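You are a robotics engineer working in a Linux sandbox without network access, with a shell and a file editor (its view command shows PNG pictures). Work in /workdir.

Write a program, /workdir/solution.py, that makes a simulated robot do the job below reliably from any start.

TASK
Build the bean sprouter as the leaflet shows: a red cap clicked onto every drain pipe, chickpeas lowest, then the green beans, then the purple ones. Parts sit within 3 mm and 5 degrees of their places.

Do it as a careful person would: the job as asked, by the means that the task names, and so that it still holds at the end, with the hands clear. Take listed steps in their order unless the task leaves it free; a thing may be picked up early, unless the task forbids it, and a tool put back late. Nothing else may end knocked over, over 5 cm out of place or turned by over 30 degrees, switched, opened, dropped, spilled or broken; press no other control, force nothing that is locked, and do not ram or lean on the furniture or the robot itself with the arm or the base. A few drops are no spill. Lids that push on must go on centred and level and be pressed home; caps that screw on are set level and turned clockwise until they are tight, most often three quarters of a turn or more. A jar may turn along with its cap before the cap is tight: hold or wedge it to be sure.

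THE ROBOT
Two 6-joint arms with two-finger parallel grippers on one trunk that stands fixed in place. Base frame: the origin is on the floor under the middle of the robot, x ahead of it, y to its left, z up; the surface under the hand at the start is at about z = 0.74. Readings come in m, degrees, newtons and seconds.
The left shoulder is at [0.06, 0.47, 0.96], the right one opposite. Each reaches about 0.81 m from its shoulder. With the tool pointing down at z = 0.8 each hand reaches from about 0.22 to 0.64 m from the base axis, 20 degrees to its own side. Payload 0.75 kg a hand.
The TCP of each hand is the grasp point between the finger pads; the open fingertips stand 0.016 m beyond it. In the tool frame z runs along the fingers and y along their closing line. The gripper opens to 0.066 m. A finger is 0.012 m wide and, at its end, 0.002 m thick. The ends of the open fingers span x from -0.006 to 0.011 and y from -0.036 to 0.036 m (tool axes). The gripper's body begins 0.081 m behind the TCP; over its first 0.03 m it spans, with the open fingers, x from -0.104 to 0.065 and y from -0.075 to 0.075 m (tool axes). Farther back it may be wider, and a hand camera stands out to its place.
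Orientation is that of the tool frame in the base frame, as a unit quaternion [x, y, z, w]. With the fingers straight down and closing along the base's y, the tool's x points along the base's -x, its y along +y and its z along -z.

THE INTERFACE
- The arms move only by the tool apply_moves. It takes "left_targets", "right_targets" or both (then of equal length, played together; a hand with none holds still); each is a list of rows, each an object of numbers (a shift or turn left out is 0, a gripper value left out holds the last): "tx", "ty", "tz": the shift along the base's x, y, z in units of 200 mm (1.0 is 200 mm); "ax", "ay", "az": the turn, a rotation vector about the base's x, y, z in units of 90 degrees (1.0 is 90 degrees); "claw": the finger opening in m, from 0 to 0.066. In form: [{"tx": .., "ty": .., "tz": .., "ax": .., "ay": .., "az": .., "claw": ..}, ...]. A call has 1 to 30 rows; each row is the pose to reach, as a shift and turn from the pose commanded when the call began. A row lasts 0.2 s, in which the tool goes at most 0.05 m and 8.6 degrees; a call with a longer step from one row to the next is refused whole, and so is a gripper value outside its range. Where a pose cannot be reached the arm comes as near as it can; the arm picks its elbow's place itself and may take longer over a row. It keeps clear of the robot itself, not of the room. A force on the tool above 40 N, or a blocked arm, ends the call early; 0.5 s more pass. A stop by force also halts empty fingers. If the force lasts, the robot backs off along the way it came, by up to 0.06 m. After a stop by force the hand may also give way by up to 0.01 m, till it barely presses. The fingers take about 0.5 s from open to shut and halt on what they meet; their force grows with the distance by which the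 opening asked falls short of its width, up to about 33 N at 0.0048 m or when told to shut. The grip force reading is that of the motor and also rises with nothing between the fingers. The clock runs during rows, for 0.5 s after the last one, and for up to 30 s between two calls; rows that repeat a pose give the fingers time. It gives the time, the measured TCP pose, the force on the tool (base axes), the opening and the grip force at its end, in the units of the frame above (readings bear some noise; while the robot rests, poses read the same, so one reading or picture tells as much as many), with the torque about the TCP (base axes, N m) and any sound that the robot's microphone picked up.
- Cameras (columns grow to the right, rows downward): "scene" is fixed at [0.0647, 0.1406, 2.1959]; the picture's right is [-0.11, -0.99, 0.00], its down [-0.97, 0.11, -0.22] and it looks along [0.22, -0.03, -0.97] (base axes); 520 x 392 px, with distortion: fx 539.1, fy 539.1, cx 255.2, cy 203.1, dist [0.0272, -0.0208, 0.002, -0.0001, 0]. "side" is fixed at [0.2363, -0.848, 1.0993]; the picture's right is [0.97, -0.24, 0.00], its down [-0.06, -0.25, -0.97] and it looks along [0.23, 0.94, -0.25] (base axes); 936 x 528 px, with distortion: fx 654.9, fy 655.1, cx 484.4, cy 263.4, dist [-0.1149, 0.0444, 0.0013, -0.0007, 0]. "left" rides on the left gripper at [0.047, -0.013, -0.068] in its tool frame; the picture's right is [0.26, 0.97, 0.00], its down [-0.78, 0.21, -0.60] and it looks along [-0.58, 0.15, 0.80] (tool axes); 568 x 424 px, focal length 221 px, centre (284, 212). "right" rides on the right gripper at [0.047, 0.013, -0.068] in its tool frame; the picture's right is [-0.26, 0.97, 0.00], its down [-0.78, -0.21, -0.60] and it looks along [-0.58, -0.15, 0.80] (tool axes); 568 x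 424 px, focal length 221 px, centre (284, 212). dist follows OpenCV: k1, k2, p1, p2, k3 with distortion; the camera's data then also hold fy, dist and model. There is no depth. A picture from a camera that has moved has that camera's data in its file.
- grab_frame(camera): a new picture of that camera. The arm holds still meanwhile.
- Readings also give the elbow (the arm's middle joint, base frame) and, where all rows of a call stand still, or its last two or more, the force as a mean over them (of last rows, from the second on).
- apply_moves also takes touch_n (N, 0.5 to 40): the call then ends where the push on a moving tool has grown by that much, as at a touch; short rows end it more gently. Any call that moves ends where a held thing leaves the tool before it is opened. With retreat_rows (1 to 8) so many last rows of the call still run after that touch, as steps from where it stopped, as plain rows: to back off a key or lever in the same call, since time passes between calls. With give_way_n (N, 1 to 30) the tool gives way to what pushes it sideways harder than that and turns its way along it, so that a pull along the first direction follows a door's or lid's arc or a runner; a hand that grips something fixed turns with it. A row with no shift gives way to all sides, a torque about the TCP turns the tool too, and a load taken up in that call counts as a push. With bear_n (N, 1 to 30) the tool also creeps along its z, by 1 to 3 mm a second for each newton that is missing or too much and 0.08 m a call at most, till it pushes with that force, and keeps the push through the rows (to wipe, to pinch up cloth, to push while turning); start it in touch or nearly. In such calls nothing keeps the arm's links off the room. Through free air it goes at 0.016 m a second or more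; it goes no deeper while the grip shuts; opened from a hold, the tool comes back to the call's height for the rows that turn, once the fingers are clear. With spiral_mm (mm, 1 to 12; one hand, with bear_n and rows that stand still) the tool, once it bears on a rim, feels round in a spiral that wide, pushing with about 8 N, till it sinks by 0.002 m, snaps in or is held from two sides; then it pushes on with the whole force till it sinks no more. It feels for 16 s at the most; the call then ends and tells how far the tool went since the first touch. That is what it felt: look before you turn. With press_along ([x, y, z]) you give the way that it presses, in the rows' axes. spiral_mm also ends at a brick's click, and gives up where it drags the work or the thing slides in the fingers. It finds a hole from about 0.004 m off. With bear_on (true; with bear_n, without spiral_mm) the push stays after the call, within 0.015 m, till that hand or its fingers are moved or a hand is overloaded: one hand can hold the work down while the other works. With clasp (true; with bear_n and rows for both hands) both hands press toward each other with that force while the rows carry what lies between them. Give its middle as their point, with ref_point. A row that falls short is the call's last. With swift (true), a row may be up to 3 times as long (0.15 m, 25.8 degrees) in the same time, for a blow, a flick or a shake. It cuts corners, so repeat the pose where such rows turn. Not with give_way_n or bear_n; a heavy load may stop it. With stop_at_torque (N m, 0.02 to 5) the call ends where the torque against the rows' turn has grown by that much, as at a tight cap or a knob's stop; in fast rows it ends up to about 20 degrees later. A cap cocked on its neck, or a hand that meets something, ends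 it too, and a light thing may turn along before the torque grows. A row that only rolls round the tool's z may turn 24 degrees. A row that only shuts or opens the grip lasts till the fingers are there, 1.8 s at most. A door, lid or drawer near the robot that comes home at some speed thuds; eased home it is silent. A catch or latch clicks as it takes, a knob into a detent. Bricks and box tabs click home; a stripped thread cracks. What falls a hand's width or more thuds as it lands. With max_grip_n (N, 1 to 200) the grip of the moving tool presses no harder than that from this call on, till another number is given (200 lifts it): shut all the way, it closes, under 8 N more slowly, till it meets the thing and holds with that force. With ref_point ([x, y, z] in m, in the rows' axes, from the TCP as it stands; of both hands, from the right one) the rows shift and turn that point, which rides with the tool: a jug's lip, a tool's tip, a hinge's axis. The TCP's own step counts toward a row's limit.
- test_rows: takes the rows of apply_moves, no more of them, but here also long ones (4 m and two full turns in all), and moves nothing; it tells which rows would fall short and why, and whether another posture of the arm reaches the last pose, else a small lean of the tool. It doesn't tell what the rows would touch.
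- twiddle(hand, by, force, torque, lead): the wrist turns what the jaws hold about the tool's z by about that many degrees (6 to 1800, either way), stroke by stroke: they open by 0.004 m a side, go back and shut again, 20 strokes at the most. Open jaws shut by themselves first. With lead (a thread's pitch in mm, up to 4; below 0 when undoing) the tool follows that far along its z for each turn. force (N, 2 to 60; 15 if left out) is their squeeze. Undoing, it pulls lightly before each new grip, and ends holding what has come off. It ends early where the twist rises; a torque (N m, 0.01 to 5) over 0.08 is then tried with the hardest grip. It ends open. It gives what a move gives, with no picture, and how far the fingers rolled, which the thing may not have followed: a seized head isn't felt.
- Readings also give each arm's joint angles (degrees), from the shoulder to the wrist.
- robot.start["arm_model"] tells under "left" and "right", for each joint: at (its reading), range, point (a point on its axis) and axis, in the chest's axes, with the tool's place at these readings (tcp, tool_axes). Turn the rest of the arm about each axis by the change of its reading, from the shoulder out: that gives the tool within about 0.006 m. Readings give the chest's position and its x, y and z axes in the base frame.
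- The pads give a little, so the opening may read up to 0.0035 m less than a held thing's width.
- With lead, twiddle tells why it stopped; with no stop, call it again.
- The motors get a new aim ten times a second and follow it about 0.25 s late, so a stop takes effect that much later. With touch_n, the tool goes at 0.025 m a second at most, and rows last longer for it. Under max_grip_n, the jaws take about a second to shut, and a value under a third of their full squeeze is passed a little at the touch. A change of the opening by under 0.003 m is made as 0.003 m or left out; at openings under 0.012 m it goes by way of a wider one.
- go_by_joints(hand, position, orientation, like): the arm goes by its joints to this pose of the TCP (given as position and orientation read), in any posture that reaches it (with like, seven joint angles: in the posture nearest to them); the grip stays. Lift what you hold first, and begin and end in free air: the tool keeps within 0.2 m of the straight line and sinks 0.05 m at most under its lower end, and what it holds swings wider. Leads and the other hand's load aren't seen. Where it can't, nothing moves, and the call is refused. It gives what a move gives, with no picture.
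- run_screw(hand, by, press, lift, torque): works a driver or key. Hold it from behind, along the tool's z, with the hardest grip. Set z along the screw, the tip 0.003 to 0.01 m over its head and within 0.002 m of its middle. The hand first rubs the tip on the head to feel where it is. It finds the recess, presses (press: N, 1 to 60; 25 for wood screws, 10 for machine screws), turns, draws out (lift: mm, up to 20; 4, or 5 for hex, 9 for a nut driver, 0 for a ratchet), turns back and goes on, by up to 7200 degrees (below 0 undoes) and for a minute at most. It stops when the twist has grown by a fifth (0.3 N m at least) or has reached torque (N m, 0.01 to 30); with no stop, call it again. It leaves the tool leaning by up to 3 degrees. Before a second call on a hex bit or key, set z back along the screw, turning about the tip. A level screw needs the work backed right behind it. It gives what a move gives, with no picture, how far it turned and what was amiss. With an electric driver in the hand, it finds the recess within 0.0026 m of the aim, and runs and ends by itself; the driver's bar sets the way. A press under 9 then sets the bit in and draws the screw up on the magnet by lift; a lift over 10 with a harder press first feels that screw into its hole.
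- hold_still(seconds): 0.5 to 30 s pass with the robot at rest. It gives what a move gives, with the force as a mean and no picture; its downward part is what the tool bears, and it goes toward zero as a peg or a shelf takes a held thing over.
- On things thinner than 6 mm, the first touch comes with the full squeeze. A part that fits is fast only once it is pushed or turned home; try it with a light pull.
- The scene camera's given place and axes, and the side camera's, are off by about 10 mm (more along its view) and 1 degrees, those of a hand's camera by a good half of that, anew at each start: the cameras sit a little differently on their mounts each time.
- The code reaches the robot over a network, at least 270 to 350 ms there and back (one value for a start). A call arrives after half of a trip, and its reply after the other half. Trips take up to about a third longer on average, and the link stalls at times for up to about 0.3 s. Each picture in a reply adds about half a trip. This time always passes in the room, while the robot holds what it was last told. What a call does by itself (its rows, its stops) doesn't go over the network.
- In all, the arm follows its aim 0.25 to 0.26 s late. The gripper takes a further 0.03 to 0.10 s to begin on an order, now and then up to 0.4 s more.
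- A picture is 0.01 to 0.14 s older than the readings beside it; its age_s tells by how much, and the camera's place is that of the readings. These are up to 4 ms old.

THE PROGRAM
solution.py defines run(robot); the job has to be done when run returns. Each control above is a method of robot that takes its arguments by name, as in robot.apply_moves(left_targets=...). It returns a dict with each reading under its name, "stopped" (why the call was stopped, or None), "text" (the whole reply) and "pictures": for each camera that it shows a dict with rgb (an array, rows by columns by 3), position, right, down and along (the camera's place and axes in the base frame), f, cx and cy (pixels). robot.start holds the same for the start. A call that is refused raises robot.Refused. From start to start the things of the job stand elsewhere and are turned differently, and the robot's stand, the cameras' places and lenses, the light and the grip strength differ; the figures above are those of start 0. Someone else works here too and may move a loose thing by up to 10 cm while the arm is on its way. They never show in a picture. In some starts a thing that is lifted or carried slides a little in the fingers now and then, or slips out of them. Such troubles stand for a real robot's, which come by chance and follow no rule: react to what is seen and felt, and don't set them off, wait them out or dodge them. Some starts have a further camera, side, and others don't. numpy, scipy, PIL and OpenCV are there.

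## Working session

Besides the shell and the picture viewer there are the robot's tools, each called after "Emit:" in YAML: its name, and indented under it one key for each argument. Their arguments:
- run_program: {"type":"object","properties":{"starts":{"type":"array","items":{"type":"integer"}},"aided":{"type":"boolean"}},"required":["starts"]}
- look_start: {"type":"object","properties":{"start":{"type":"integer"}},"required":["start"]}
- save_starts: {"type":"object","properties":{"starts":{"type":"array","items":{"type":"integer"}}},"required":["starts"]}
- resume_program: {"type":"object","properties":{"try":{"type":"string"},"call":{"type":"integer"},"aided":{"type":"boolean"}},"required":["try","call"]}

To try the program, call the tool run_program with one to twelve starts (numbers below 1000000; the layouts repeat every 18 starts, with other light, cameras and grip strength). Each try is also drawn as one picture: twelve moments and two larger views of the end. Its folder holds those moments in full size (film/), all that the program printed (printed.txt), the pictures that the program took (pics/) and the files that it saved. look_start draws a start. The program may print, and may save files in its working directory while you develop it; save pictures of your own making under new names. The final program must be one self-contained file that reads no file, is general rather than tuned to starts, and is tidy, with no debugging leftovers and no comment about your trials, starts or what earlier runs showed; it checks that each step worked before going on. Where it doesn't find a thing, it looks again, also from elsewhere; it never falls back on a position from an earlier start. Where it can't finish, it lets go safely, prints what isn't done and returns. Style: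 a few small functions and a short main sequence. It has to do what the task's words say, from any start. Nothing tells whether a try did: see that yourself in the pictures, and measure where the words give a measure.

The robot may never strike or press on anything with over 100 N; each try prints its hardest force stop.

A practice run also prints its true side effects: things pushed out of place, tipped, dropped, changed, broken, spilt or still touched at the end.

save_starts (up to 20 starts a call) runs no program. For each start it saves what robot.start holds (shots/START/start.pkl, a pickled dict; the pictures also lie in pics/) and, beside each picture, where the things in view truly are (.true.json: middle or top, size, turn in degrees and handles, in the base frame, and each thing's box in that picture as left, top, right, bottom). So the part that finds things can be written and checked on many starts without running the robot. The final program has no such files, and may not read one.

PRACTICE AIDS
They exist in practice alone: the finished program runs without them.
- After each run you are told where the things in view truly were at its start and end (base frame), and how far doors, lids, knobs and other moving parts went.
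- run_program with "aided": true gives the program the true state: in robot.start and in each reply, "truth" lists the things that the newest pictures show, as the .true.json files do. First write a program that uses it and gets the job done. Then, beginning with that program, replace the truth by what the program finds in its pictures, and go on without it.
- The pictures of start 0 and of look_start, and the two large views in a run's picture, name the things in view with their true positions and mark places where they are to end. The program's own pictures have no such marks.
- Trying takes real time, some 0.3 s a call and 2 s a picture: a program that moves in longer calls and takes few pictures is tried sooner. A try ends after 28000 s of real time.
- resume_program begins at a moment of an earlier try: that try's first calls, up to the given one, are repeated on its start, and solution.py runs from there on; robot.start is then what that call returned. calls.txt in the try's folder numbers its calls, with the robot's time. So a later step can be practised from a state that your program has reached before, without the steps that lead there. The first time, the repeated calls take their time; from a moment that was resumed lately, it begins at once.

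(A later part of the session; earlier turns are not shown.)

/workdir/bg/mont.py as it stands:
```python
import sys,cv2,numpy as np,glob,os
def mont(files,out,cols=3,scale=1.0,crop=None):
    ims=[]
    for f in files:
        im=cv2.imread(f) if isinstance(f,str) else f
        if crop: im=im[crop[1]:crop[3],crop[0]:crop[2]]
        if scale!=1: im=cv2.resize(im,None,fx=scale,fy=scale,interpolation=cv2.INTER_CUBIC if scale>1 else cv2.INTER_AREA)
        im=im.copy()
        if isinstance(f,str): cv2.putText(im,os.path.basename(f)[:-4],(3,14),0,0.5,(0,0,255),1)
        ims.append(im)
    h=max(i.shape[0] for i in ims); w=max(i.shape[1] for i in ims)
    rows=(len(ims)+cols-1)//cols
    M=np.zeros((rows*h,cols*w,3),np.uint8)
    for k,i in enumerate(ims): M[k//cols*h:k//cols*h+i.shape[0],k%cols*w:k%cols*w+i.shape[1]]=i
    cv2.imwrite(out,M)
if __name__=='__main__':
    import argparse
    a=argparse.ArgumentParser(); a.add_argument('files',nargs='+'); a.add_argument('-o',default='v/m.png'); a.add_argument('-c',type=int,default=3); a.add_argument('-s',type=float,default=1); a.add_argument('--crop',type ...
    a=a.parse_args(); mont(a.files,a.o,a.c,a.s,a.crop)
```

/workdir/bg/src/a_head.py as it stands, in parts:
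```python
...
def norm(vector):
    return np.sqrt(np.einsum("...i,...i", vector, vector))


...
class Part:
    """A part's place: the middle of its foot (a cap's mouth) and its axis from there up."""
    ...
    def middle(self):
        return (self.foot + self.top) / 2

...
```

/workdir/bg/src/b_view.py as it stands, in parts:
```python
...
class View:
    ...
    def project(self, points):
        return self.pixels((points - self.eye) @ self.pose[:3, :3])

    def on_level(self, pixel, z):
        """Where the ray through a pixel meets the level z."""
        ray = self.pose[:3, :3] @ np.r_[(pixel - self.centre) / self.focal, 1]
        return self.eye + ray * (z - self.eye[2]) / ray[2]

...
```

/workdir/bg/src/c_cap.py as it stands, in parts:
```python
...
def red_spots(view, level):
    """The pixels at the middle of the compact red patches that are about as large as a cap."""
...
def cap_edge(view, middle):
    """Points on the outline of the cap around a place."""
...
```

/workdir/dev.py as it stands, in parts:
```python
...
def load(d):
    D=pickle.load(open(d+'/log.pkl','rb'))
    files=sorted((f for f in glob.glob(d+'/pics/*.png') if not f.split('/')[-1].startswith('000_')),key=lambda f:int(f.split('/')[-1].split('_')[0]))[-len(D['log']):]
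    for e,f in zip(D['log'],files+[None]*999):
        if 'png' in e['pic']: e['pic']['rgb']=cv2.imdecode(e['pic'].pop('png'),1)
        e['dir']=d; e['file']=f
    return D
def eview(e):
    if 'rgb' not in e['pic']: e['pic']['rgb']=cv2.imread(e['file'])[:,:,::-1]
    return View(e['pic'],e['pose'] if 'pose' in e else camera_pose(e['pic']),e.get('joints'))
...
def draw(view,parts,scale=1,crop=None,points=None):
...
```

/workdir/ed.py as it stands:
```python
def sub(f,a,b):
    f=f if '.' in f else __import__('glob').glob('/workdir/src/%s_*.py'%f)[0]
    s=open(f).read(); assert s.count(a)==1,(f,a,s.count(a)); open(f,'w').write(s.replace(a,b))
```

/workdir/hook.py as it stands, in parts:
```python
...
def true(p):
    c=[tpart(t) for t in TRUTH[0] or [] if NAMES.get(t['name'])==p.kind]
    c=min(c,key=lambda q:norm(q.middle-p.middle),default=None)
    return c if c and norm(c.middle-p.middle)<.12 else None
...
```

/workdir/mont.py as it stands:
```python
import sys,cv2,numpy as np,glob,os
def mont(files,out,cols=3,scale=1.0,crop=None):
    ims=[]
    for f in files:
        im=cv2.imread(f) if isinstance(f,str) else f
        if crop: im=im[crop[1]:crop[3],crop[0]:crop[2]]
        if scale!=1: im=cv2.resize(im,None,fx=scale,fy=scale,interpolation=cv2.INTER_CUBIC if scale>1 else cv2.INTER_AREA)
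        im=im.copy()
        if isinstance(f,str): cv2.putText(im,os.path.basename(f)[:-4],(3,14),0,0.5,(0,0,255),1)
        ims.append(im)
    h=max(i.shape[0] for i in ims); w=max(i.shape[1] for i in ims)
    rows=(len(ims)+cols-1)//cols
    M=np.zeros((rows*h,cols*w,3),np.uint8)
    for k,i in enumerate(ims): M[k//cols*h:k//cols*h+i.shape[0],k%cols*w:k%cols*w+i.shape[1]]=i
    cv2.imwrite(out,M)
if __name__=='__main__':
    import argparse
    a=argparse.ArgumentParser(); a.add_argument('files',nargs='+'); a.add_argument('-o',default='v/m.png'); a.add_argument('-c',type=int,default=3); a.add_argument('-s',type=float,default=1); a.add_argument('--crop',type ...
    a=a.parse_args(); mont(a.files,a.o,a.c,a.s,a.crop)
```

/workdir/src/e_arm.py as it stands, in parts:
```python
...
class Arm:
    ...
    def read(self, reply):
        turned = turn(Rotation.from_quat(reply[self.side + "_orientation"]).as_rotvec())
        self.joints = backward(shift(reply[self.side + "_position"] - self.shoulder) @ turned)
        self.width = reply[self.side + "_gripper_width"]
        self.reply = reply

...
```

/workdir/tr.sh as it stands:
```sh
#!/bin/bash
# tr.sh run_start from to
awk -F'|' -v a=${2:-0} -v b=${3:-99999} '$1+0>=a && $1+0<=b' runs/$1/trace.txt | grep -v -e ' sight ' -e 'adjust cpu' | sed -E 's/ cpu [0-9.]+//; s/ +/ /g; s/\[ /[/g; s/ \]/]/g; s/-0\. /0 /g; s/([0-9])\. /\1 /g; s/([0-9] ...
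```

Emit:
resume_program:
  try: "015_start8"
  call: 120
  aided: true

```text
start 8: the program ran to its end; ended at 455 s after 80 calls; force stops 0; side effects: sp cap1 is still touched; picture: runs/016_start8/film.png
truly, at the start (base frame, m): sprouter base middle [0.485, 0.063, 0.762], turned 78.0 degrees; sprouter tier middle [0.607, 0.382, 0.774], turned -90.0 degrees; chickpea sieve middle [0.607, -0.108, 0.766], turned -90.0 degrees; sprouter tier middle [0.607, 0.238, 0.774], turned -90.0 degrees; mung bean sieve middle [0.658, -0.295, 0.766], turned -47.0 degrees; sprouter tier middle [0.439, 0.446, 0.774], turned -144.0 degrees; adzuki bean sieve middle [0.462, -0.108, 0.766], turned -90.0 degrees; water tank middle [0.456, 0.278, 0.774], turned 104.0 degrees; sprouter lid middle [0.476, -0.255, 0.77], turned -137.0 degrees; siphon cap middle [0.581, 0.471, 0.749], turned -2.0 degrees; siphon cap middle [0.362, 0.23, 0.764], turned -90.0 degrees; siphon cap middle [0.349, -0.128, 0.761], turned -124.0 degrees; siphon cap middle [0.342, -0.277, 0.761], turned 118.0 degrees; dark bamboo board middle [0.507, -0.18, 0.75], turned -90.0 degrees; light bamboo board middle [0.507, 0.31, 0.75], turned -90.0 degrees
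truly, at the end (base frame, m): sprouter base middle [0.374, 0.038, 0.762], turned 73.0 degrees; sprouter tier middle [0.607, 0.382, 0.774], turned -90.0 degrees; chickpea sieve middle [0.607, -0.108, 0.766], turned -90.0 degrees; sprouter tier middle [0.375, 0.037, 0.801], turned -107.0 degrees; mung bean sieve middle [0.658, -0.295, 0.766], turned -47.0 degrees; sprouter tier middle [0.439, 0.446, 0.774], turned -144.0 degrees; adzuki bean sieve middle [0.462, -0.108, 0.766], turned -90.0 degrees; water tank middle [0.456, 0.278, 0.774], turned 104.0 degrees; sprouter lid middle [0.476, -0.255, 0.77], turned -137.0 degrees; siphon cap middle [0.581, 0.471, 0.749], turned -2.0 degrees; siphon cap middle [0.375, 0.037, 0.796], turned -156.0 degrees; siphon cap middle [0.349, -0.128, 0.761], turned -124.0 degrees; siphon cap middle [0.342, -0.277, 0.761], turned 118.0 degrees; dark bamboo board middle [0.507, -0.18, 0.75], turned -90.0 degrees; light bamboo board middle [0.507, 0.31, 0.75], turned -90.0 degrees; sprouter leaflet middle [0.831, 0.049, 0.873], turned -98.0 degrees
Traceback (most recent call last):
  File "solution.py", line 1421, in run
    try: f(spy)
         ~^^^^^
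  File "solution.py", line 1437, in exp
    else: arm.slide(shift(.045*Z)@pose)
                    ~~~~~~~~~~~~~^~~~~
ValueError: matmul: Input operand 1 does not have enough dimensions (has 0, gufunc core with signature (n?,k),(k,m?)->(n?,m?) requires 1)

calls 200 pics 28 real 893
```

```bash
cd /workdir; ./tr.sh 016_start8 0 999 330 | grep -v -e '^[0-9]* held' | sed -E 's/both tier \[[^]]*\]//' | head -60
```

```text
123  lean 0.2 q 0.54 err [0.7 -1.5 -0.8] tilt 0 TRUE rel [-1 1 37] tilt 2 est [-1 1.2 36.7]
125 TRIAL 0 0 above [-0.6 -0.1 0.2] [-0.1 -0.1 0.1] down [-0.9 -0.7 7.7] [0.1 0.2 -0.1] [-3.0, 3.5, -1.2]
126  lean 0.5 q 0.59 err [0.8 -0.9 -1.4] tilt 0 TRUE rel [0 0 12] tilt 1 est [0.1 -0.5 11.8]
129  lean 0.7 q 0.51 err [1.2 -0.5 -1] tilt 0 TRUE rel [1 1 37] tilt 1 est [0.2 1.1 36.3]
131 TRIAL 2 0 above [-0.9 -1.6 0.9] [-0.1 0.2 -0] down [-1 -1 9.3] [-0.1 0.1 -0.1] [-2.1, 1.2, -0.5]
132  lean 0.3 q 0.58 err [-0.1 -1.1 -1.2] tilt 0 TRUE rel [0 -1 14] tilt 1 est [0.5 -0.4 13.3]
135  lean 0.2 q 0.57 err [0.2 -0.9 -1.2] tilt 0 TRUE rel [-1 1 36] tilt 1 est [0.1 0.5 35.2]
137 TRIAL 0 2 above [0.1 0.1 0.3] [0.1 0.1 0] down [-0.2 0 6.8] [0 0 0.1] [1.9, -2.0, -0.5]
138  lean 0.4 q 0.63 err [0.5 -1.1 -1] tilt 0 TRUE rel [0 0 12] tilt 2 est [0.4 0.1 10.5]
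141  lean 0.6 q 0.63 err [1 -1.3 -0.9] tilt 0 TRUE rel [2 -3 37] tilt 2 est [1.7 -2.7 35.1]
143 TRIAL -2 0 above [-1 1.3 -0.3] [0.1 0.3 -0.1] down [0.1 -0.2 10.1] [-0.3 0 0.4] [-2.4, 3.8, -0.6]
144  lean 0.6 q 0.60 err [0.6 -0.5 -1.1] tilt 0 TRUE rel [-2 0 16] tilt 2 est [-1.5 0 14]
147  lean 0.7 q 0.59 err [0.9 -0.5 -1] tilt 0 TRUE rel [-1 0 39] tilt 3 est [0 -0.8 36.5]
149 TRIAL 0 -2 above [-0.8 0.3 -0.6] [0 0 0.2] down [-0.1 -0.6 8.9] [-0.2 -0.1 0.2] [0.8, -0.3, 0.2]
150  lean 0.4 q 0.56 err [0.5 -1.2 -1] tilt 0 TRUE rel [-1 -1 15] tilt 3 est [0.5 -1.1 12.8]
153  lean 0.3 q 0.54 err [0.8 -1.4 -1.3] tilt 0 TRUE rel [-1 1 39] tilt 3 est [-0.9 0.6 36.8]
155 TRIAL 3 0 above [-0.4 0.8 0.5] [0.1 -0.1 0] down [-1.1 -0.3 6.2] [-0.1 0.1 -0] [0.2, -0.3, -1.3]
156  lean 0.3 q 0.58 err [0.2 -1.2 -1.1] tilt 0 TRUE rel [-1 -1 12] tilt 3 est [0.5 -0.5 10.3]
159  lean 0.5 q 0.48 err [1.4 -0.6 -0.8] tilt 0 TRUE rel [0 1 36] tilt 2 est [-0.2 0.1 34.3]
161 TRIAL 0 3 above [0.4 0.5 -0.5] [0.1 0 -0.1] down [1.1 -0.5 11.4] [-0.2 -0.1 -0] [-1.7, 2.5, 0.7]
162  lean 0.4 q 0.44 err [0.9 -0.7 -0.7] tilt 0 TRUE rel [1 3 17] tilt 3 est [1.8 2.6 15.3]
163 !! apply_moves stopped in row 3 (left hand): it sank and bears again, or is held from two sides; the commanded pose is now the measured one ['the left tool went since the first touch: [-0.004, 0.0012, -0.0123]']
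163 SPIRAL [-0.7 -2 -0.8] [-1.4 -1 0.2] [0.7, -0.6, 2.4]
164  lean 0.4 q 0.56 err [0.5 -0.4 -0.8] tilt 0 TRUE rel [0 0 5] tilt 0 est [0.6 -0.5 3.7]
167  lean 0.3 q 0.54 err [1.2 -1 -0.9] tilt 0 TRUE rel [2 -1 44] tilt 2 est [2.5 -1.2 42.7]
169 TRIAL -3 0 above [0.7 -0.2 4.5] [-0.3 -0.2 0] down [0.7 0.4 10.8] [-0.4 -0.3 0.2] [-1.6, 3.7, -1.4]
170  lean 0.3 q 0.57 err [0.9 -0.6 -1.1] tilt 0 TRUE rel [-3 0 16] tilt 2 est [-1.9 -0.2 15.2]
173  lean 0.2 q 0.55 err [0.5 -0.8 -1.1] tilt 0 TRUE rel [0 0 38] tilt 2 est [1.1 -0.5 37.1]
175 TRIAL 0 -3 above [-1.7 0.9 0.9] [0 -0.1 0.1] down [0.2 -0.2 11.8] [-0.3 -0.1 -0.2] [-1.9, 2.8, 2.3]
176  lean 0.3 q 0.57 err [0.7 -1.1 -1.1] tilt 0 TRUE rel [-1 -3 17] tilt 2 est [-0.1 -2.9 15.8]
177 !! apply_moves stopped in row 3 (left hand): it sank and bears again, or is held from two sides; the commanded pose is now the measured one ['the left tool went since the first touch: [0.0018, -0.001, -0.0114]']
177 SPIRAL [3.9 -2.8 -0.1] [-1.5 -1 -0.2] [-1.2, 1.5, 3.9]
178  lean 0.6 q 0.57 err [-0.8 0.9 0.2] tilt 0 TRUE rel [0 -1 5] tilt 1 est [2 -2.2 2.7]
181  lean 0.2 q 0.48 err [1.2 -0.5 -0.7] tilt 0 TRUE rel [-3 4 38] tilt 1 est [-2.3 4.1 36.8]
183 TRIAL 3 3 above [0.1 0.2 0.3] [-0.1 0.2 0.2] down [1.2 -1.4 11.9] [-0.5 -0.2 0.1] [-0.2, -0.2, 2.0]
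184  lean 0.3 q 0.52 err [0.8 -0.8 -0.8] tilt 0 TRUE rel [4 2 17] tilt 1 est [4.3 1.9 15.9]
185 !! apply_moves stopped in row 3 (left hand): it sank and bears again, or is held from two sides; the commanded pose is now the measured one ['the left tool went since the first touch: [0.0074, 0.0056, -0.0129]']
185 SPIRAL [10.6 0.7 -0.8] [-1.8 -1.2 -0] [-0.5, 0.0, 1.3]
186  lean 0.0 q 0.55 err [1.2 -0.8 -1.1] tilt 0 TRUE rel [20 0 5] tilt 5 est [18.9 0.6 4.3]
189  lean 1.0 q 0.47 err [3.2 -0.2 -3.5] tilt 0 TRUE rel [6 -2 38] tilt 0 est [3.9 -2.7 40.3]
191 TRIAL -3 -3 above [1.1 0.8 -0.3] [0 0.1 -0.3] down [0.1 0.1 6.9] [0 0 -0.1] [0.8, -1.8, -0.8]
192  lean 0.5 q 0.60 err [0.9 -0.6 -1.1] tilt 0 TRUE rel [-1 0 9] tilt 3 est [0 -0.8 8.4]
195  lean 0.2 q 0.59 err [0.7 -0.7 -1.3] tilt 0 TRUE rel [5 3 35] tilt 2 est [5.6 2.6 34.5]
197 TRIAL 4 -2 above [-1.5 -0.9 -0.9] [-0.2 0.2 -0.1] down [0 -1 13] [-0.5 -0.5 0.1] [-0.8, 1.7, 2.7]
198  lean 0.5 q 0.55 err [1.4 -1.1 -0.9] tilt 0 TRUE rel [2 -3 17] tilt 4 est [2.5 -3 16.5]
199 !! apply_moves stopped in row 3 (left hand): it sank and bears again, or is held from two sides; the commanded pose is now the measured one ['the left tool went since the first touch: [-0.0001, 0.0023, -0.0123]']
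199 SPIRAL [1.1 -0.3 0.7] [-1.3 -0.5 -0] [-1.6, 2.1, 5.9]
200  lean 0.8 q 0.58 err [-1.8 1.3 -0.3] tilt 0 TRUE rel [0 0 5] tilt 1 est [2.7 -2 3.8]
200 PRINT Traceback (most recent call last):
 File "solution.py", line 1421, in run
 try: f(spy)
 ~^^^^^
 File "solution.py", line 1437, in exp
 else: arm.slide(shift(.045*Z)@pose)
 ~~~~~~~~~~~~~^~~~~
ValueError: matmul: Input operand 1 does not have enough dimensions (has 0, gufunc core with signature (n?,k),(k,m?)->(n?,m?) requires 1)

200 PRINT calls 200 pics 28 real 893
```

```bash
cd /workdir; export OMP_NUM_THREADS=1 OPENBLAS_NUM_THREADS=1
cat > caps.py <<'E'
exec(open('dev.py').read())
def capset(pat='runs/01[5-9]_*'):
    for d in sorted(glob.glob(pat)+glob.glob('runs/0[2-9]*')):
        try: D=load(d)
        except Exception: continue
        for e in D['log']:
            if e.get('fit') and e['fit']['kind']=='cap' and e.get('truth'): e['role']='rest'; yield e
            elif e.get('held') and e['held']['kind']=='cap' and e.get('truth'): e['role']='held'; yield e
def crop(v,p,edge=None,parts=(),s=6,h=26):
    u=v.project(p.middle).round().astype(int); im=draw(v,parts,s)
    if edge is not None:
        for q in edge: cv2.circle(im,tuple(((q+.5)*s-.5).round().astype(int)),1,(255,255,0),-1)
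    im=cv2.copyMakeBorder(im,h*s,h*s,h*s,h*s,0); u=np.clip(u,0,[567,423]); return im[u[1]*s:(u[1]+2*h)*s,u[0]*s:(u[0]+2*h)*s].copy()
E
cat > t15.py <<'E'
exec(open('caps.py').read())
ims=[]
for e in capset():
    TRUTH[0]=e['truth']; f=Part(**e['fit']) if e['role']=='rest' else None
    if f and f.quality<.72 and len(ims)<18:
        v=eview(e); t=true(f); g=Part(**e['guess']); px=min(red_spots(v,f.middle[2]),key=lambda p:norm(p-v.project(f.middle)),default=None)
        if px is None: continue
        ed=cap_edge(v,v.on_level(px,f.middle[2])); im=crop(v,f,ed,[f]); cv2.putText(im,'%s %d q%.2f t%s'%(e['dir'][-7:],e['n'],f.quality,t and t.quality),(2,14),0,.5,(0,0,0),2); ims.append(im)
mont(ims,'v/m.png',6,1)
E
python3 t15.py
```

```text
(no output)
```

View /workdir/v/m.png

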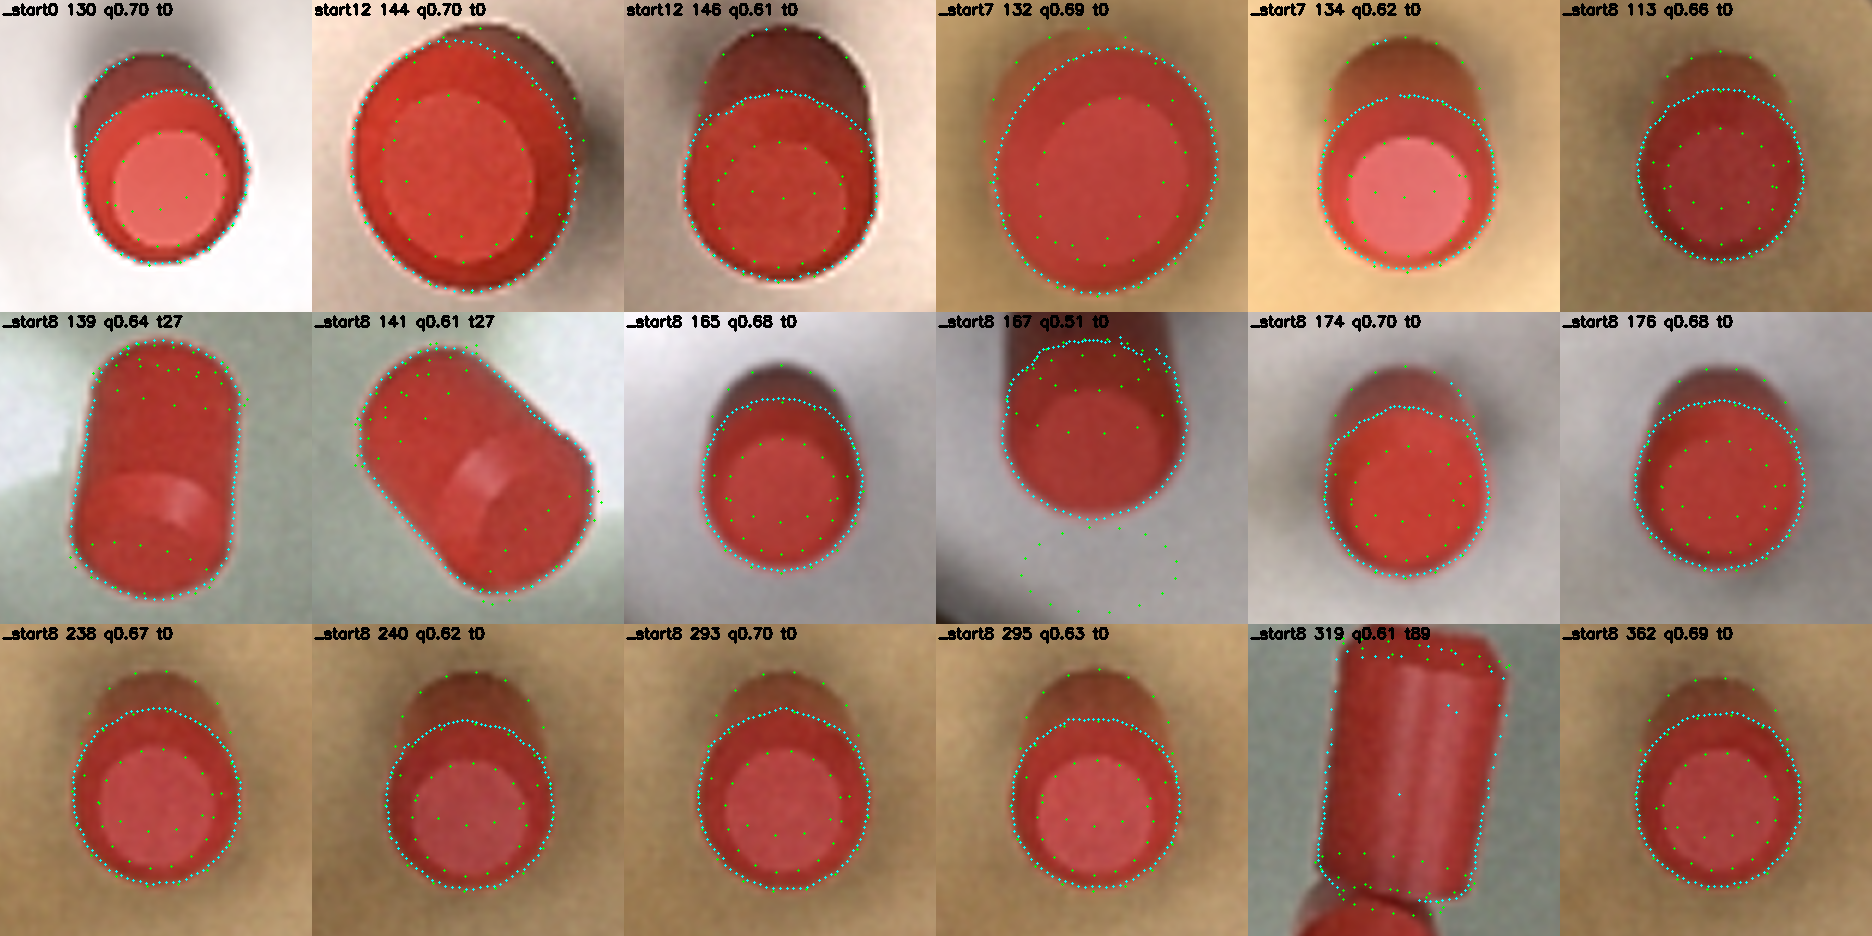

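```bash
cd /workdir; ls; wc -l src/*.py; cat src/a_head.py src/b_view.py
```

```text
all.sh
ba.py
base.py
bg
build.py
caps.py
dev.py
ed.py
exp1.py
exp2.py
exp3.py
exp4.py
exp5.py
fake.py
fric.py
hook.py
hook_old.py
hull.py
kin.py
kinfit.py
log.pkl
mont.py
pics
prof.py
prof2.py
profile_rz.py
pv.py
runs
runs_003_start0.cam
runs_003_start6.cam
scn.py
shots
showrec.py
sim.py
solution.py
src
start0
t1.py
t10.py
t11.py
t12.py
t13.py
t14.py
t15.py
t2.py
t3.py
t4.py
t5.py
t6.py
t7.py
t8.py
t9.py
tr.sh
truecam.py
v
x1.py
x2.py
x3.py
x4.py
x5.py
x6.py
  185 src/a_head.py
  192 src/b_view.py
   86 src/c_cap.py
   36 src/d_survey.py
  174 src/e_arm.py
  189 src/f_plan.py
  109 src/g_look.py
  120 src/h_hand.py
  245 src/i_task.py
 1336 total
"""Builds the bean sprouter in the leaflet's order with two soft arms and their cameras."""
from contextlib import suppress
from dataclasses import dataclass, replace

import cv2
import numpy as np
from numpy.linalg import inv
from scipy import ndimage
from scipy.optimize import least_squares
from scipy.signal import fftconvolve
from scipy.spatial.transform import Rotation

MM = 0.001
DEG = np.pi / 180
X, Y, Z = np.eye(3)
SKEW = np.pad(np.cross(np.eye(3), np.eye(3)[:, None]), ((0, 0), (0, 1), (0, 1)))
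TABLE, BOARD = 0.740, 0.752


class Failed(Exception):
    """A step that did not work out."""


# ---------------------------------------------------------------- geometry

def norm(vector):
    return np.sqrt(np.einsum("...i,...i", vector, vector))


def unit(vector):
    return vector / (norm(vector)[..., None] + 1e-30)


def angle(a, b):
    return np.arctan2(norm(np.cross(a, b)), (a * b).sum(-1))


def shift(vector):
    """Poses (4 x 4) that shift by the given vectors."""
    pose = np.tile(np.eye(4), np.shape(vector)[:-1] + (1, 1))
    pose[..., :3, 3] = vector
    return pose


def turn(vector):
    """Poses that turn by the given rotation vectors."""
    by = norm(vector)[..., None, None]
    skew = np.tensordot(unit(np.asarray(vector)), SKEW, 1)
    return np.eye(4) + np.sin(by) * skew + (1 - np.cos(by)) * skew @ skew


def spin(axis, by):
    return turn(np.multiply.outer(by, axis))


def swing(a, b):
    """The smallest turn that takes direction a to direction b."""
    axis = np.cross(a, b)
    return spin(unit(axis) if norm(axis) > 1e-9 else X, angle(a, b))


def rotvec(pose):
    return Rotation.from_matrix(pose[..., :3, :3]).as_rotvec()


def origin(pose):
    return pose[..., :3, 3]


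def carry(pose, points):
    """The points, moved by one pose or by each of many."""
    return points @ np.swapaxes(pose[..., :3, :3], -1, -2) + (origin(pose)[..., None, :] if pose.ndim > 2 else origin(pose))


def product(*sets):
    """Every way of chaining one pose of each set."""
    poses = np.eye(4)[None]
    for more in sets:
        poses = (poses[:, None] @ np.reshape(more, (-1, 4, 4))).reshape(-1, 4, 4)
    return poses


def ring(count):
    return spin(Z, np.arange(count) * 2 * np.pi / count)


# ---------------------------------------------------------------- the parts

@dataclass
class Shape:
    """A round part in mm: circles (r, z) that show as edges, solid rings (r0, r1, z0, z1)
    and discs (r, z) with their tint (the logarithms of red and of blue over green)."""
    radius: float
    height: float
    circles: tuple
    solids: tuple
    tints: tuple = ()
    clear: bool = False
    rough: bool = False

    @property
    def contrast(self):
        return 3.0 if self.clear else 8.0


WHITE, WOOD = (0.01, -0.03), (0.22, -0.33)
WALLS = ((53, 56, 7, 44), (0, 52, 0, 3), (0, 4, 0, 18))
SIEVE = 47.5, 28, ((47, 7.5), (47.5, 1), (15, 28), (10.5, 28)), ((0, 47, 0, 7), (0, 15, 0, 28))
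SHAPES = {
    "tank": Shape(56, 44, ((56, 44), (53, 44), (56, 7), (53, 11), (3.4, 18)), WALLS, ((45, 20, (-0.42, 0.25)),)),
    "green beans": Shape(*SIEVE, ((45, 10, (-0.18, -0.44)),), rough=True),
    "purple beans": Shape(*SIEVE, ((45, 10, (0.37, 0.06)),), rough=True),
    "lid": Shape(57, 36, ((57, 9), (13, 35)), ((0, 57, 6, 9), (0, 13, 22, 35)), ((55, 9, WHITE), (11, 35, WOOD))),
    "base": Shape(62, 45, ((57, 45), (53, 45), (53, 6), (62, 0)), ((53, 57, 0, 45),), ((45, 20, WHITE),)),
    "chickpeas": Shape(*SIEVE, ((45, 10, (0.17, -0.33)),), rough=True),
    "tier": Shape(56, 44, ((56, 44), (53, 44), (56, 7), (53, 11), (52, 6), (3.4, 18)), WALLS, clear=True),
    "cap": Shape(9, 24, ((9, 0), (9, 21), (6, 24)), ((0, 9, 0, 24),)),
}
BOWLS = ("base", "tier", "tank")


@dataclass(eq=False)
class Part:
    """A part's place: the middle of its foot (a cap's mouth) and its axis from there up."""
    kind: str
    foot: np.ndarray
    axis: np.ndarray
    quality: float = 0.0

    @property
    def shape(self):
        return SHAPES[self.kind]

    @property
    def top(self):
        return self.foot + self.axis * self.shape.height * MM

    @property
    def middle(self):
        return (self.foot + self.top) / 2

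    @property
    def lean(self):
        return angle(self.axis, Z)

    @property
    def frame(self):
        """A pose at the foot with z along the axis and y level."""
        return shift(self.foot) @ spin(Z, np.arctan2(self.axis[1], self.axis[0])) @ spin(Y, self.lean)

    def moved(self, pose):
        return replace(self, foot=carry(pose, self.foot), axis=pose[:3, :3] @ self.axis)

    def onto(self, other):
        """The smallest move that takes this part to another's place."""
        return shift(other.middle) @ swing(self.axis, other.axis) @ shift(-self.middle)

    def outline(self, count):
        """Points on the part's circles, and the circles' directions there."""
        out = (swing(Z, self.axis) @ ring(count))[:, :3, 0]
        points = [self.foot + (r * out + z * self.axis) * MM for r, z in self.shape.circles]
        return np.array(points), np.cross(self.axis, out)

    def hides(self, points, eye):
        """Which of the points lie behind the part's opaque rings, as seen from the eye."""
        axes = self.frame[:3, :3]
        start = (points - self.foot) @ axes / MM
        ray = (eye - points) @ axes / MM
        flat = ray[..., :2] / np.maximum(ray[..., 2:], 1e-6)
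        nearest = start[..., 2] - (start[..., :2] * flat).sum(-1) / ((flat ** 2).sum(-1) + 1e-9)
        hidden = np.zeros(nearest.shape, bool)
        for r0, r1, z0, z1 in () if self.shape.clear else self.shape.solids:
            low = np.maximum(start[..., 2] + 1.0, z0)
            at = [norm(start[..., :2] + flat * (z - start[..., 2])[..., None])
                  for z in (low, np.full_like(low, z1), np.clip(nearest, low, z1))]
            hidden |= (low < z1) & (at[2] < r1 - 0.1) & (np.maximum(at[0], at[1]) > r0 + 0.1)
        return hidden

    def distance(self, points):
        """How far the points are from the part, at the least."""
        local = (points - self.foot) / MM
        z = local @ self.axis
        r = norm(local - z[..., None] * self.axis)
        return MM * np.min([np.maximum(np.maximum(r - r1, r0 - r if r0 else -r1), np.maximum(z - z1, z0 - z))
                            for r0, r1, z0, z1 in self.shape.solids], 0)


# ---------------------------------------------------------------- pictures

def camera_pose(picture):
    pose = shift(picture["position"])
    pose[:3, :3] = Rotation.from_matrix(np.c_[picture["right"], picture["down"], picture["along"]]).as_matrix()
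    return pose


class View:
    """A picture with its camera's pose; `free` marks what the fingers do not cover."""

    def __init__(self, picture, pose, joints=None):
        rgb = picture["rgb"]
        self.pose, self.joints = pose, joints
        self.focal = np.array([picture["f"], picture.get("fy", picture["f"])])
        self.centre = np.array([picture["cx"], picture["cy"]])
        if "dist" in picture:
            lens = np.r_[np.c_[np.diag(self.focal), self.centre], [Z]]
            rgb = cv2.undistort(rgb, lens, np.array(picture["dist"], float))
        self.rgb = rgb.astype(np.float32)
        smooth = cv2.GaussianBlur(self.rgb, (0, 0), 1.0)
        bright = smooth.max(2)
        dark = (bright < 0.33 * np.percentile(bright, 95)) & (np.ptp(smooth, axis=2) < 0.4 * bright + 8)
        dark = ndimage.binary_opening(np.pad(dark, 3, mode="edge"), iterations=2)[3:-3, 3:-3]
        labels, _ = ndimage.label(dark)
        fingers = dark & np.isin(labels, labels[-1])
        self.free = ~ndimage.binary_dilation(fingers, iterations=3, border_value=1)

    @property
    def eye(self):
        return origin(self.pose)

    def pixels(self, local):
        return local[..., :2] / np.maximum(local[..., 2:], 1e-3) * self.focal + self.centre

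    def project(self, points):
        return self.pixels((points - self.eye) @ self.pose[:3, :3])

    def on_level(self, pixel, z):
        """Where the ray through a pixel meets the level z."""
        ray = self.pose[:3, :3] @ np.r_[(pixel - self.centre) / self.focal, 1]
        return self.eye + ray * (z - self.eye[2]) / ray[2]

    def balanced(self):
        """Takes the colour cast off the picture, going by its pale patches."""
        bright = self.rgb.max(2)
        pale = (np.ptp(self.rgb, axis=2) < 0.25 * bright) & (bright > 120) & (bright < 250)
        white = np.median(self.rgb[pale], 0) if pale.any() else np.ones(3)
        self.rgb = self.rgb * np.float32(white[1] / white)
        return self

    def sees(self, pixels):
        return sample(self.free.astype(np.float32), pixels) > 0.99


def sample(image, pixels):
    pixels = np.clip(pixels, -9, 9999).astype(np.float32)
    return cv2.remap(image, pixels[..., 0], pixels[..., 1], cv2.INTER_LINEAR)


def edge_strips(view, pixels, normals, offsets, blur):
    """How sharply the colour changes across each circle, at offsets along its normals."""
    count = len(pixels[0])
    across = pixels[..., None, :] + offsets[:, None] * normals[..., None, :]
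    across = across.reshape(-1, len(offsets), 2)
    seen = view.sees(across).reshape(-1, count, len(offsets))
    colour = sample(cv2.GaussianBlur(view.rgb, (0, 0), blur), across).reshape(seen.shape + (3,))
    slope = np.gradient(colour, offsets, axis=2) * seen[..., None]
    slope = ndimage.uniform_filter1d(slope, 5, axis=1, mode="wrap")
    return (norm(slope) * seen).reshape(-1, len(offsets)), seen.reshape(-1, len(offsets))


def fit_round(view, guess, spread, held=None):
    """Fits a part's circles to the picture; spread is the guess's doubt (across, along, lean)."""
    rng = np.random.default_rng(0)
    sigma = np.array([spread[0], spread[0], spread[1], spread[2], spread[2]])
    frame = swing(Z, guess.axis)[:3, :3]
    pivot = guess.shape.circles[0][1] * MM

    def posed(change):
        axis = turn(frame[:, :2] @ change[3:])[:3, :3] @ guess.axis
        return replace(guess, foot=guess.foot + frame @ change[:3] + (guess.axis - axis) * pivot, axis=axis)

    def linearised(change):
        part = posed(change)
        points, along = part.outline(180)
        pixels = view.project(points)
        normals = unit(view.project(points + 1e-4 * along) - pixels)[..., ::-1] * [1, -1]
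        shifts = [view.project(posed(change + 1e-5 * step).outline(180)[0]) - pixels for step in np.eye(5)]
        slopes = np.stack([(shift * normals).sum(-1).ravel() * 1e5 for shift in shifts], 1)
        shown = ~part.hides(points, view.eye) & view.sees(pixels)
        if held is not None:
            shown &= ~held.hides(points, view.eye)
        return pixels, normals, slopes, shown.ravel()

    change, search = np.zeros(5), sigma.copy()
    while True:
        pixels, normals, slopes, shown = linearised(change)
        if shown.sum() < 40:
            return replace(guess, quality=0.0)
        reach = max(np.median(norm(slopes[shown] * search)), 1.0)
        blur = max(reach / 8, 0.7)
        offsets = np.linspace(-3 * reach - 5, 3 * reach + 5, 121)
        strips, seen = edge_strips(view, pixels, normals, offsets, blur)
        strips = strips * blur / (strips * blur + guess.shape.contrast)
        width = (4 * blur + 2) / (offsets[1] - offsets[0])
        strips = (strips - ndimage.gaussian_filter1d(strips, width, axis=1)) * seen
        rows = np.flatnonzero(shown)[::3]
        tries = rng.normal(size=(4000, 5)) * search
        for shrink in 0.4 * 0.7 ** np.arange(6):
            columns = np.interp(tries @ slopes[rows].T, offsets, np.arange(121)).round().astype(int)
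            score = strips[rows, columns].mean(1) - 0.002 * (((change + tries) / sigma) ** 2).sum(1)
            best = tries[np.argsort(-score)[:30]]
            tries = np.r_[best, np.repeat(best, 25, 0) + rng.normal(size=(750, 5)) * search * shrink]
        change = change + best[0]
        if reach < 3:
            break
        search = np.minimum(search, 0.3 * reach / np.sqrt((slopes[shown] ** 2).mean(0)))
    offsets = np.linspace(-2, 2, 17)
    for _ in range(3):
        pixels, normals, slopes, shown = linearised(change)
        strips, _ = edge_strips(view, pixels, normals, offsets, 0.6)
        peak, strength = offsets[strips.argmax(1)], strips.max(1)
        weight = shown * (abs(peak) < 2) * strength / (strength + guess.shape.contrast)
        pull = weight / (1 + (peak / 0.8) ** 2) / 10
        system = (slopes.T * pull) @ slopes + np.diag(sigma ** -2)
        change = change + np.linalg.solve(system, slopes.T @ (pull * peak) - change / sigma ** 2)
    quality = (weight * (abs(peak) <= 1)).sum() / max(shown.sum(), 150)
    return replace(posed(change), quality=quality)


def top_view(view, grid, level):
    """The picture laid flat on a level, and where it shows anything."""
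    pixels = view.project(grid + level * Z)
    return sample(view.rgb, pixels), view.sees(pixels)


def flat_grid(low, high, step):
    xs, ys = np.meshgrid(np.arange(low[0], high[0], step), np.arange(low[1], high[1], step), indexing="ij")
    return np.stack([xs, ys, 0 * xs], -1)


def ring_scores(view, shape, grid, level, blur=1.3):
    """For each place of the grid, how well the shape's circles fit the edges around it."""
    step = norm(grid[0, 1] - grid[0, 0]) / MM
    offsets = np.arange(-int(70 / step), int(70 / step) + 1) * step
    around = offsets[:, None] + 1j * offsets
    scores = []
    for r, z in shape.circles:
        image, seen = top_view(view, grid, level + z * MM)
        dx, dy = np.gradient(cv2.GaussianBlur(image, (0, 0), blur), axis=(0, 1))
        edges = ((dx + 1j * dy) ** 2).sum(-1) * ndimage.binary_erosion(seen, iterations=2)
        kernel = np.exp(-((abs(around) - r) / (blur * step)) ** 2 - 2j * np.angle(around))
        edges /= abs(edges) + (shape.contrast / 2 / blur) ** 2
        scores.append(fftconvolve(edges, kernel, "same").real / abs(kernel).sum())
    return np.mean(scores, 0)


def tint_scores(view, grid, level, radius, tint):
    """For each place of the grid, how near the colour around it is to a tint."""
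    size = 2 * int(0.75 * radius / norm(grid[0, 1] - grid[0, 0])) + 1
    logs = np.log(top_view(view, grid, level)[0] + 5)
    return np.exp(-(norm(cv2.blur(logs[..., ::2] - logs[..., 1:2], (size, size)) - tint) / 0.28) ** 2)


def part_scores(view, shape, grid, level):
    scores = ring_scores(view, shape, grid, level).clip(0)
    for r, z, tint in shape.tints:
        scores *= tint_scores(view, grid, level + z * MM, r * MM, tint)
    if shape.rough:
        corners = cv2.cornerMinEigenVal(np.log(top_view(view, grid, level + 10 * MM)[0][..., 1] + 5), 3)
        scores *= cv2.blur(np.minimum(np.sqrt(abs(corners)) / 0.02, 1), (27, 27))
    return scores


def peaks(scores, count, apart):
    """The places of the highest scores that lie apart."""
    rows, columns = np.nonzero(scores == ndimage.maximum_filter(scores, apart))
    best = np.argsort(-scores[rows, columns])[:count]
    return rows[best], columns[best]


def find_round(view, guess, within, lean):
    """Looks for a round part that stands within some distance of the guess."""
    grid = flat_grid(guess.foot - within - 0.07, guess.foot + within + 0.07, 2 * MM)
    scores = part_scores(view, guess.shape, grid, guess.foot[2])
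    scores[norm((grid - guess.foot)[..., :2]) > within] = -1
    fits = [fit_round(view, replace(guess, foot=spot + guess.foot * Z), (5 * MM, 8 * MM, lean))
            for spot in grid[peaks(scores, 3, 7)]]
    return max(fits, key=lambda fit: fit.quality)
```

```bash
cd /workdir; cat src/c_cap.py src/d_survey.py
```

```text
# ---------------------------------------------------------------- caps in a picture

def redness(rgb):
    return rgb @ np.float32([1, -2.2, 1.2])


def red_spots(view, level):
    """The pixels at the middle of the compact red patches that are about as large as a cap."""
    smooth = cv2.GaussianBlur(view.rgb, (0, 0), 0.7)
    red = redness(smooth)
    labels, _ = ndimage.label((red > 0.2 * smooth[..., 0]) & (red > 20))
    spots = []
    for label, box in enumerate(ndimage.find_objects(labels), 1):
        patch = ndimage.binary_fill_holes(labels[box] == label)
        pixels = np.argwhere(patch)[:, ::-1] + [box[1].start, box[0].start]
        pixel = pixels.mean(0)
        size = (view.on_level(pixel, level) - view.eye) @ view.pose[:3, 2] / MM / view.focal[0]
        r, g, b = np.median(smooth[box][patch], 0)
        compact = np.mean(norm(pixels - pixel) ** 2) < 0.3 * len(pixels)
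        if size > 0 and 150 < len(pixels) * size ** 2 < 1100 and compact and g - b > -0.12 * (r - g):
            spots.append(pixel)
    return spots


def cap_edge(view, middle):
    """Points on the outline of the cap around a place."""
    size = view.focal[0] * MM / ((middle - view.eye) @ view.pose[:3, 2])
    steps = np.arange(3 * size, 22 * size, 0.25)
    rays = view.project(middle) + ring(90)[:, None, :2, 0] * steps[:, None]
    red = sample(redness(cv2.GaussianBlur(view.rgb, (0, 0), 0.6)), rays)
    fall = -ndimage.gaussian_filter1d(red, 2, axis=1, order=1)
    inside = np.cumsum(red < 0.2 * np.median(red[:, :8]), axis=1) < 8
    later = np.maximum.accumulate((red * inside)[:, ::-1], axis=1)[:, ::-1]
    edge = rays[np.arange(90), (fall * inside * (later <= red + 5)).argmax(1)]
    return edge[(edge > 1).all(1) & (edge < np.array(view.rgb.shape[1::-1]) - 2).all(1)]


def fit_cap(view, edge, guess, spread):
    """Fits a cap's outline to edge points; spread is the guess's doubt (3 shifts, 2 turns in its frame)."""
    def posed(change):
        axis = (guess.frame @ turn(np.r_[change[3:], 0]))[:3, 2]
        return replace(guess, foot=guess.middle + change[:3] - axis * norm(guess.top - guess.middle), axis=axis)

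    def misfit(values):
        pixels = view.project(posed(values[:5] * spread).outline(32)[0]).reshape(-1, 2)
        hull = cv2.convexHull(pixels.astype(np.float32), returnPoints=False)[:, 0]
        normals = unit(pixels[np.roll(hull, -1)] - pixels[hull])[:, ::-1] * [1, -1]
        off = ((edge[:, None] - pixels[hull]) * normals).sum(-1).max(1) + 0.3 + 0.2 * values[5]
        return np.r_[1.5 * off / (1 + (off / 0.7) ** 2) ** 0.375, values]

    fit = least_squares(misfit, np.zeros(6), max_nfev=25)
    cap = posed(fit.x[:5] * spread)
    return replace(cap, quality=float(np.mean(abs(fit.fun[:-6]) < 0.8)) - 0.01 * (fit.x ** 2).sum()), fit.cost


def hole_misfit(view, cap):
    """How badly the darkness of the end that faces the camera agrees with its being the mouth."""
    facing = unit(view.eye - cap.middle) @ cap.axis
    end = cap.top if facing > 0 else cap.foot
    red = cv2.GaussianBlur(view.rgb[..., 0], (0, 0), 1.0)
    around = view.project(end + (cap.frame @ ring(12))[:, :3, 0] * 5.7 * MM)
    dark = 1 - sample(red, view.project(end)[None, None]).item() / np.median(sample(red, around[None]))
    return np.clip(abs(facing) * 4 - 1, 0, 1) * np.clip((dark - 0.25) * np.sign(facing) * 8, -1, 1)


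def resting_caps(view, pixel, edge, level):
    """The ways in which a cap seen at a pixel may rest on a level, each with its misfit."""
    axes = [Z, -Z] + list(ring(8)[:, :3, 0])
    for axis in axes:
        middle = view.on_level(pixel, level + (12 if axis[2] else 9) * MM)
        spread = np.r_[8 * MM, 8 * MM, 0.5 * MM, 0.3 * DEG if axis[2] else 40 * DEG, 0.3 * DEG]
        cap, misfit = fit_cap(view, edge, Part("cap", middle - axis * 12 * MM, axis), spread)
        yield misfit + 12 * hole_misfit(view, cap), cap


def find_cap(view, near, within, levels):
    """The cap that rests on one of the levels nearest to a place, or None."""
    spots = [(norm(view.on_level(pixel, near[2]) - near), pixel) for pixel in red_spots(view, near[2])]
    off, pixel = min(spots, key=lambda spot: spot[0], default=(np.inf, None))
    if off > within:
        return None
    edge = cap_edge(view, view.on_level(pixel, near[2]))
    ways = [way for level in levels for way in resting_caps(view, edge.mean(0), edge, level)]
    return min(ways, key=lambda way: way[0])[1]


# ---------------------------------------------------------------- the table as a whole

AREA = flat_grid((0.18, -0.68), (0.78, 0.68), 2.5 * MM)
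BOARD_HALF = np.array([0.1675, 0.145])


def find_boards(view):
    """The poses of the two rectangles of a board's size that cover the most wood."""
    turns = spin(Z, np.arange(-30, 30.1, 1.5) * DEG)
    grids = [carry(shift(0.48 * X) @ pose, flat_grid((-0.4, -0.7), (0.4, 0.7), 2.5 * MM)) for pose in turns]
    wood = np.array([(tint_scores(view, grid, BOARD, 0, WOOD) - 0.6).clip(-0.1, 0.1) for grid in grids])
    wood = ndimage.uniform_filter(wood, np.r_[1, np.round(BOARD_HALF / (1.25 * MM)).astype(int) | 1])
    for _ in range(2):
        way, row, column = np.unravel_index(wood.argmax(), wood.shape)
        yield shift(grids[way][row, column]) @ turns[way]
        wood -= [norm(grid - grids[way][row, column]) < 0.25 for grid in grids]


def spot_parts(view, bench, kinds):
    """The parts of the given kinds that a picture of the whole table shows beside the stack."""
    parts, free = [], bench.likely(AREA) * ~bench.behind_stack(view, AREA)
    for kind, shape in list(SHAPES.items())[:-1]:
        scores = part_scores(view, shape, AREA, BOARD) if kind in kinds else 0
        scores *= np.where(bench.over_boards(AREA) < 0, 0.6, 1) if kind == "base" else 1
        for _ in range(kinds.count(kind)):
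            best = np.unravel_index((scores * free).argmax(), free.shape)
            if scores[best] * free[best] > 0.05:
                parts.append(Part(kind, AREA[best] + bench.level(AREA[best]) * Z, Z, scores[best] * free[best]))
                free *= norm(AREA - AREA[best]) > (shape.radius + 35) * MM
    for pixel in red_spots(view, BOARD + 9 * MM) if "cap" in kinds else ():
        spot = view.on_level(pixel, BOARD + 9 * MM)
        if bench.likely(spot) > 0.3 and not bench.behind_stack(view, spot, 0):
            parts.append(Part("cap", spot + (bench.level(spot) - spot[2]) * Z, Z, bench.likely(spot)))
    return parts
```

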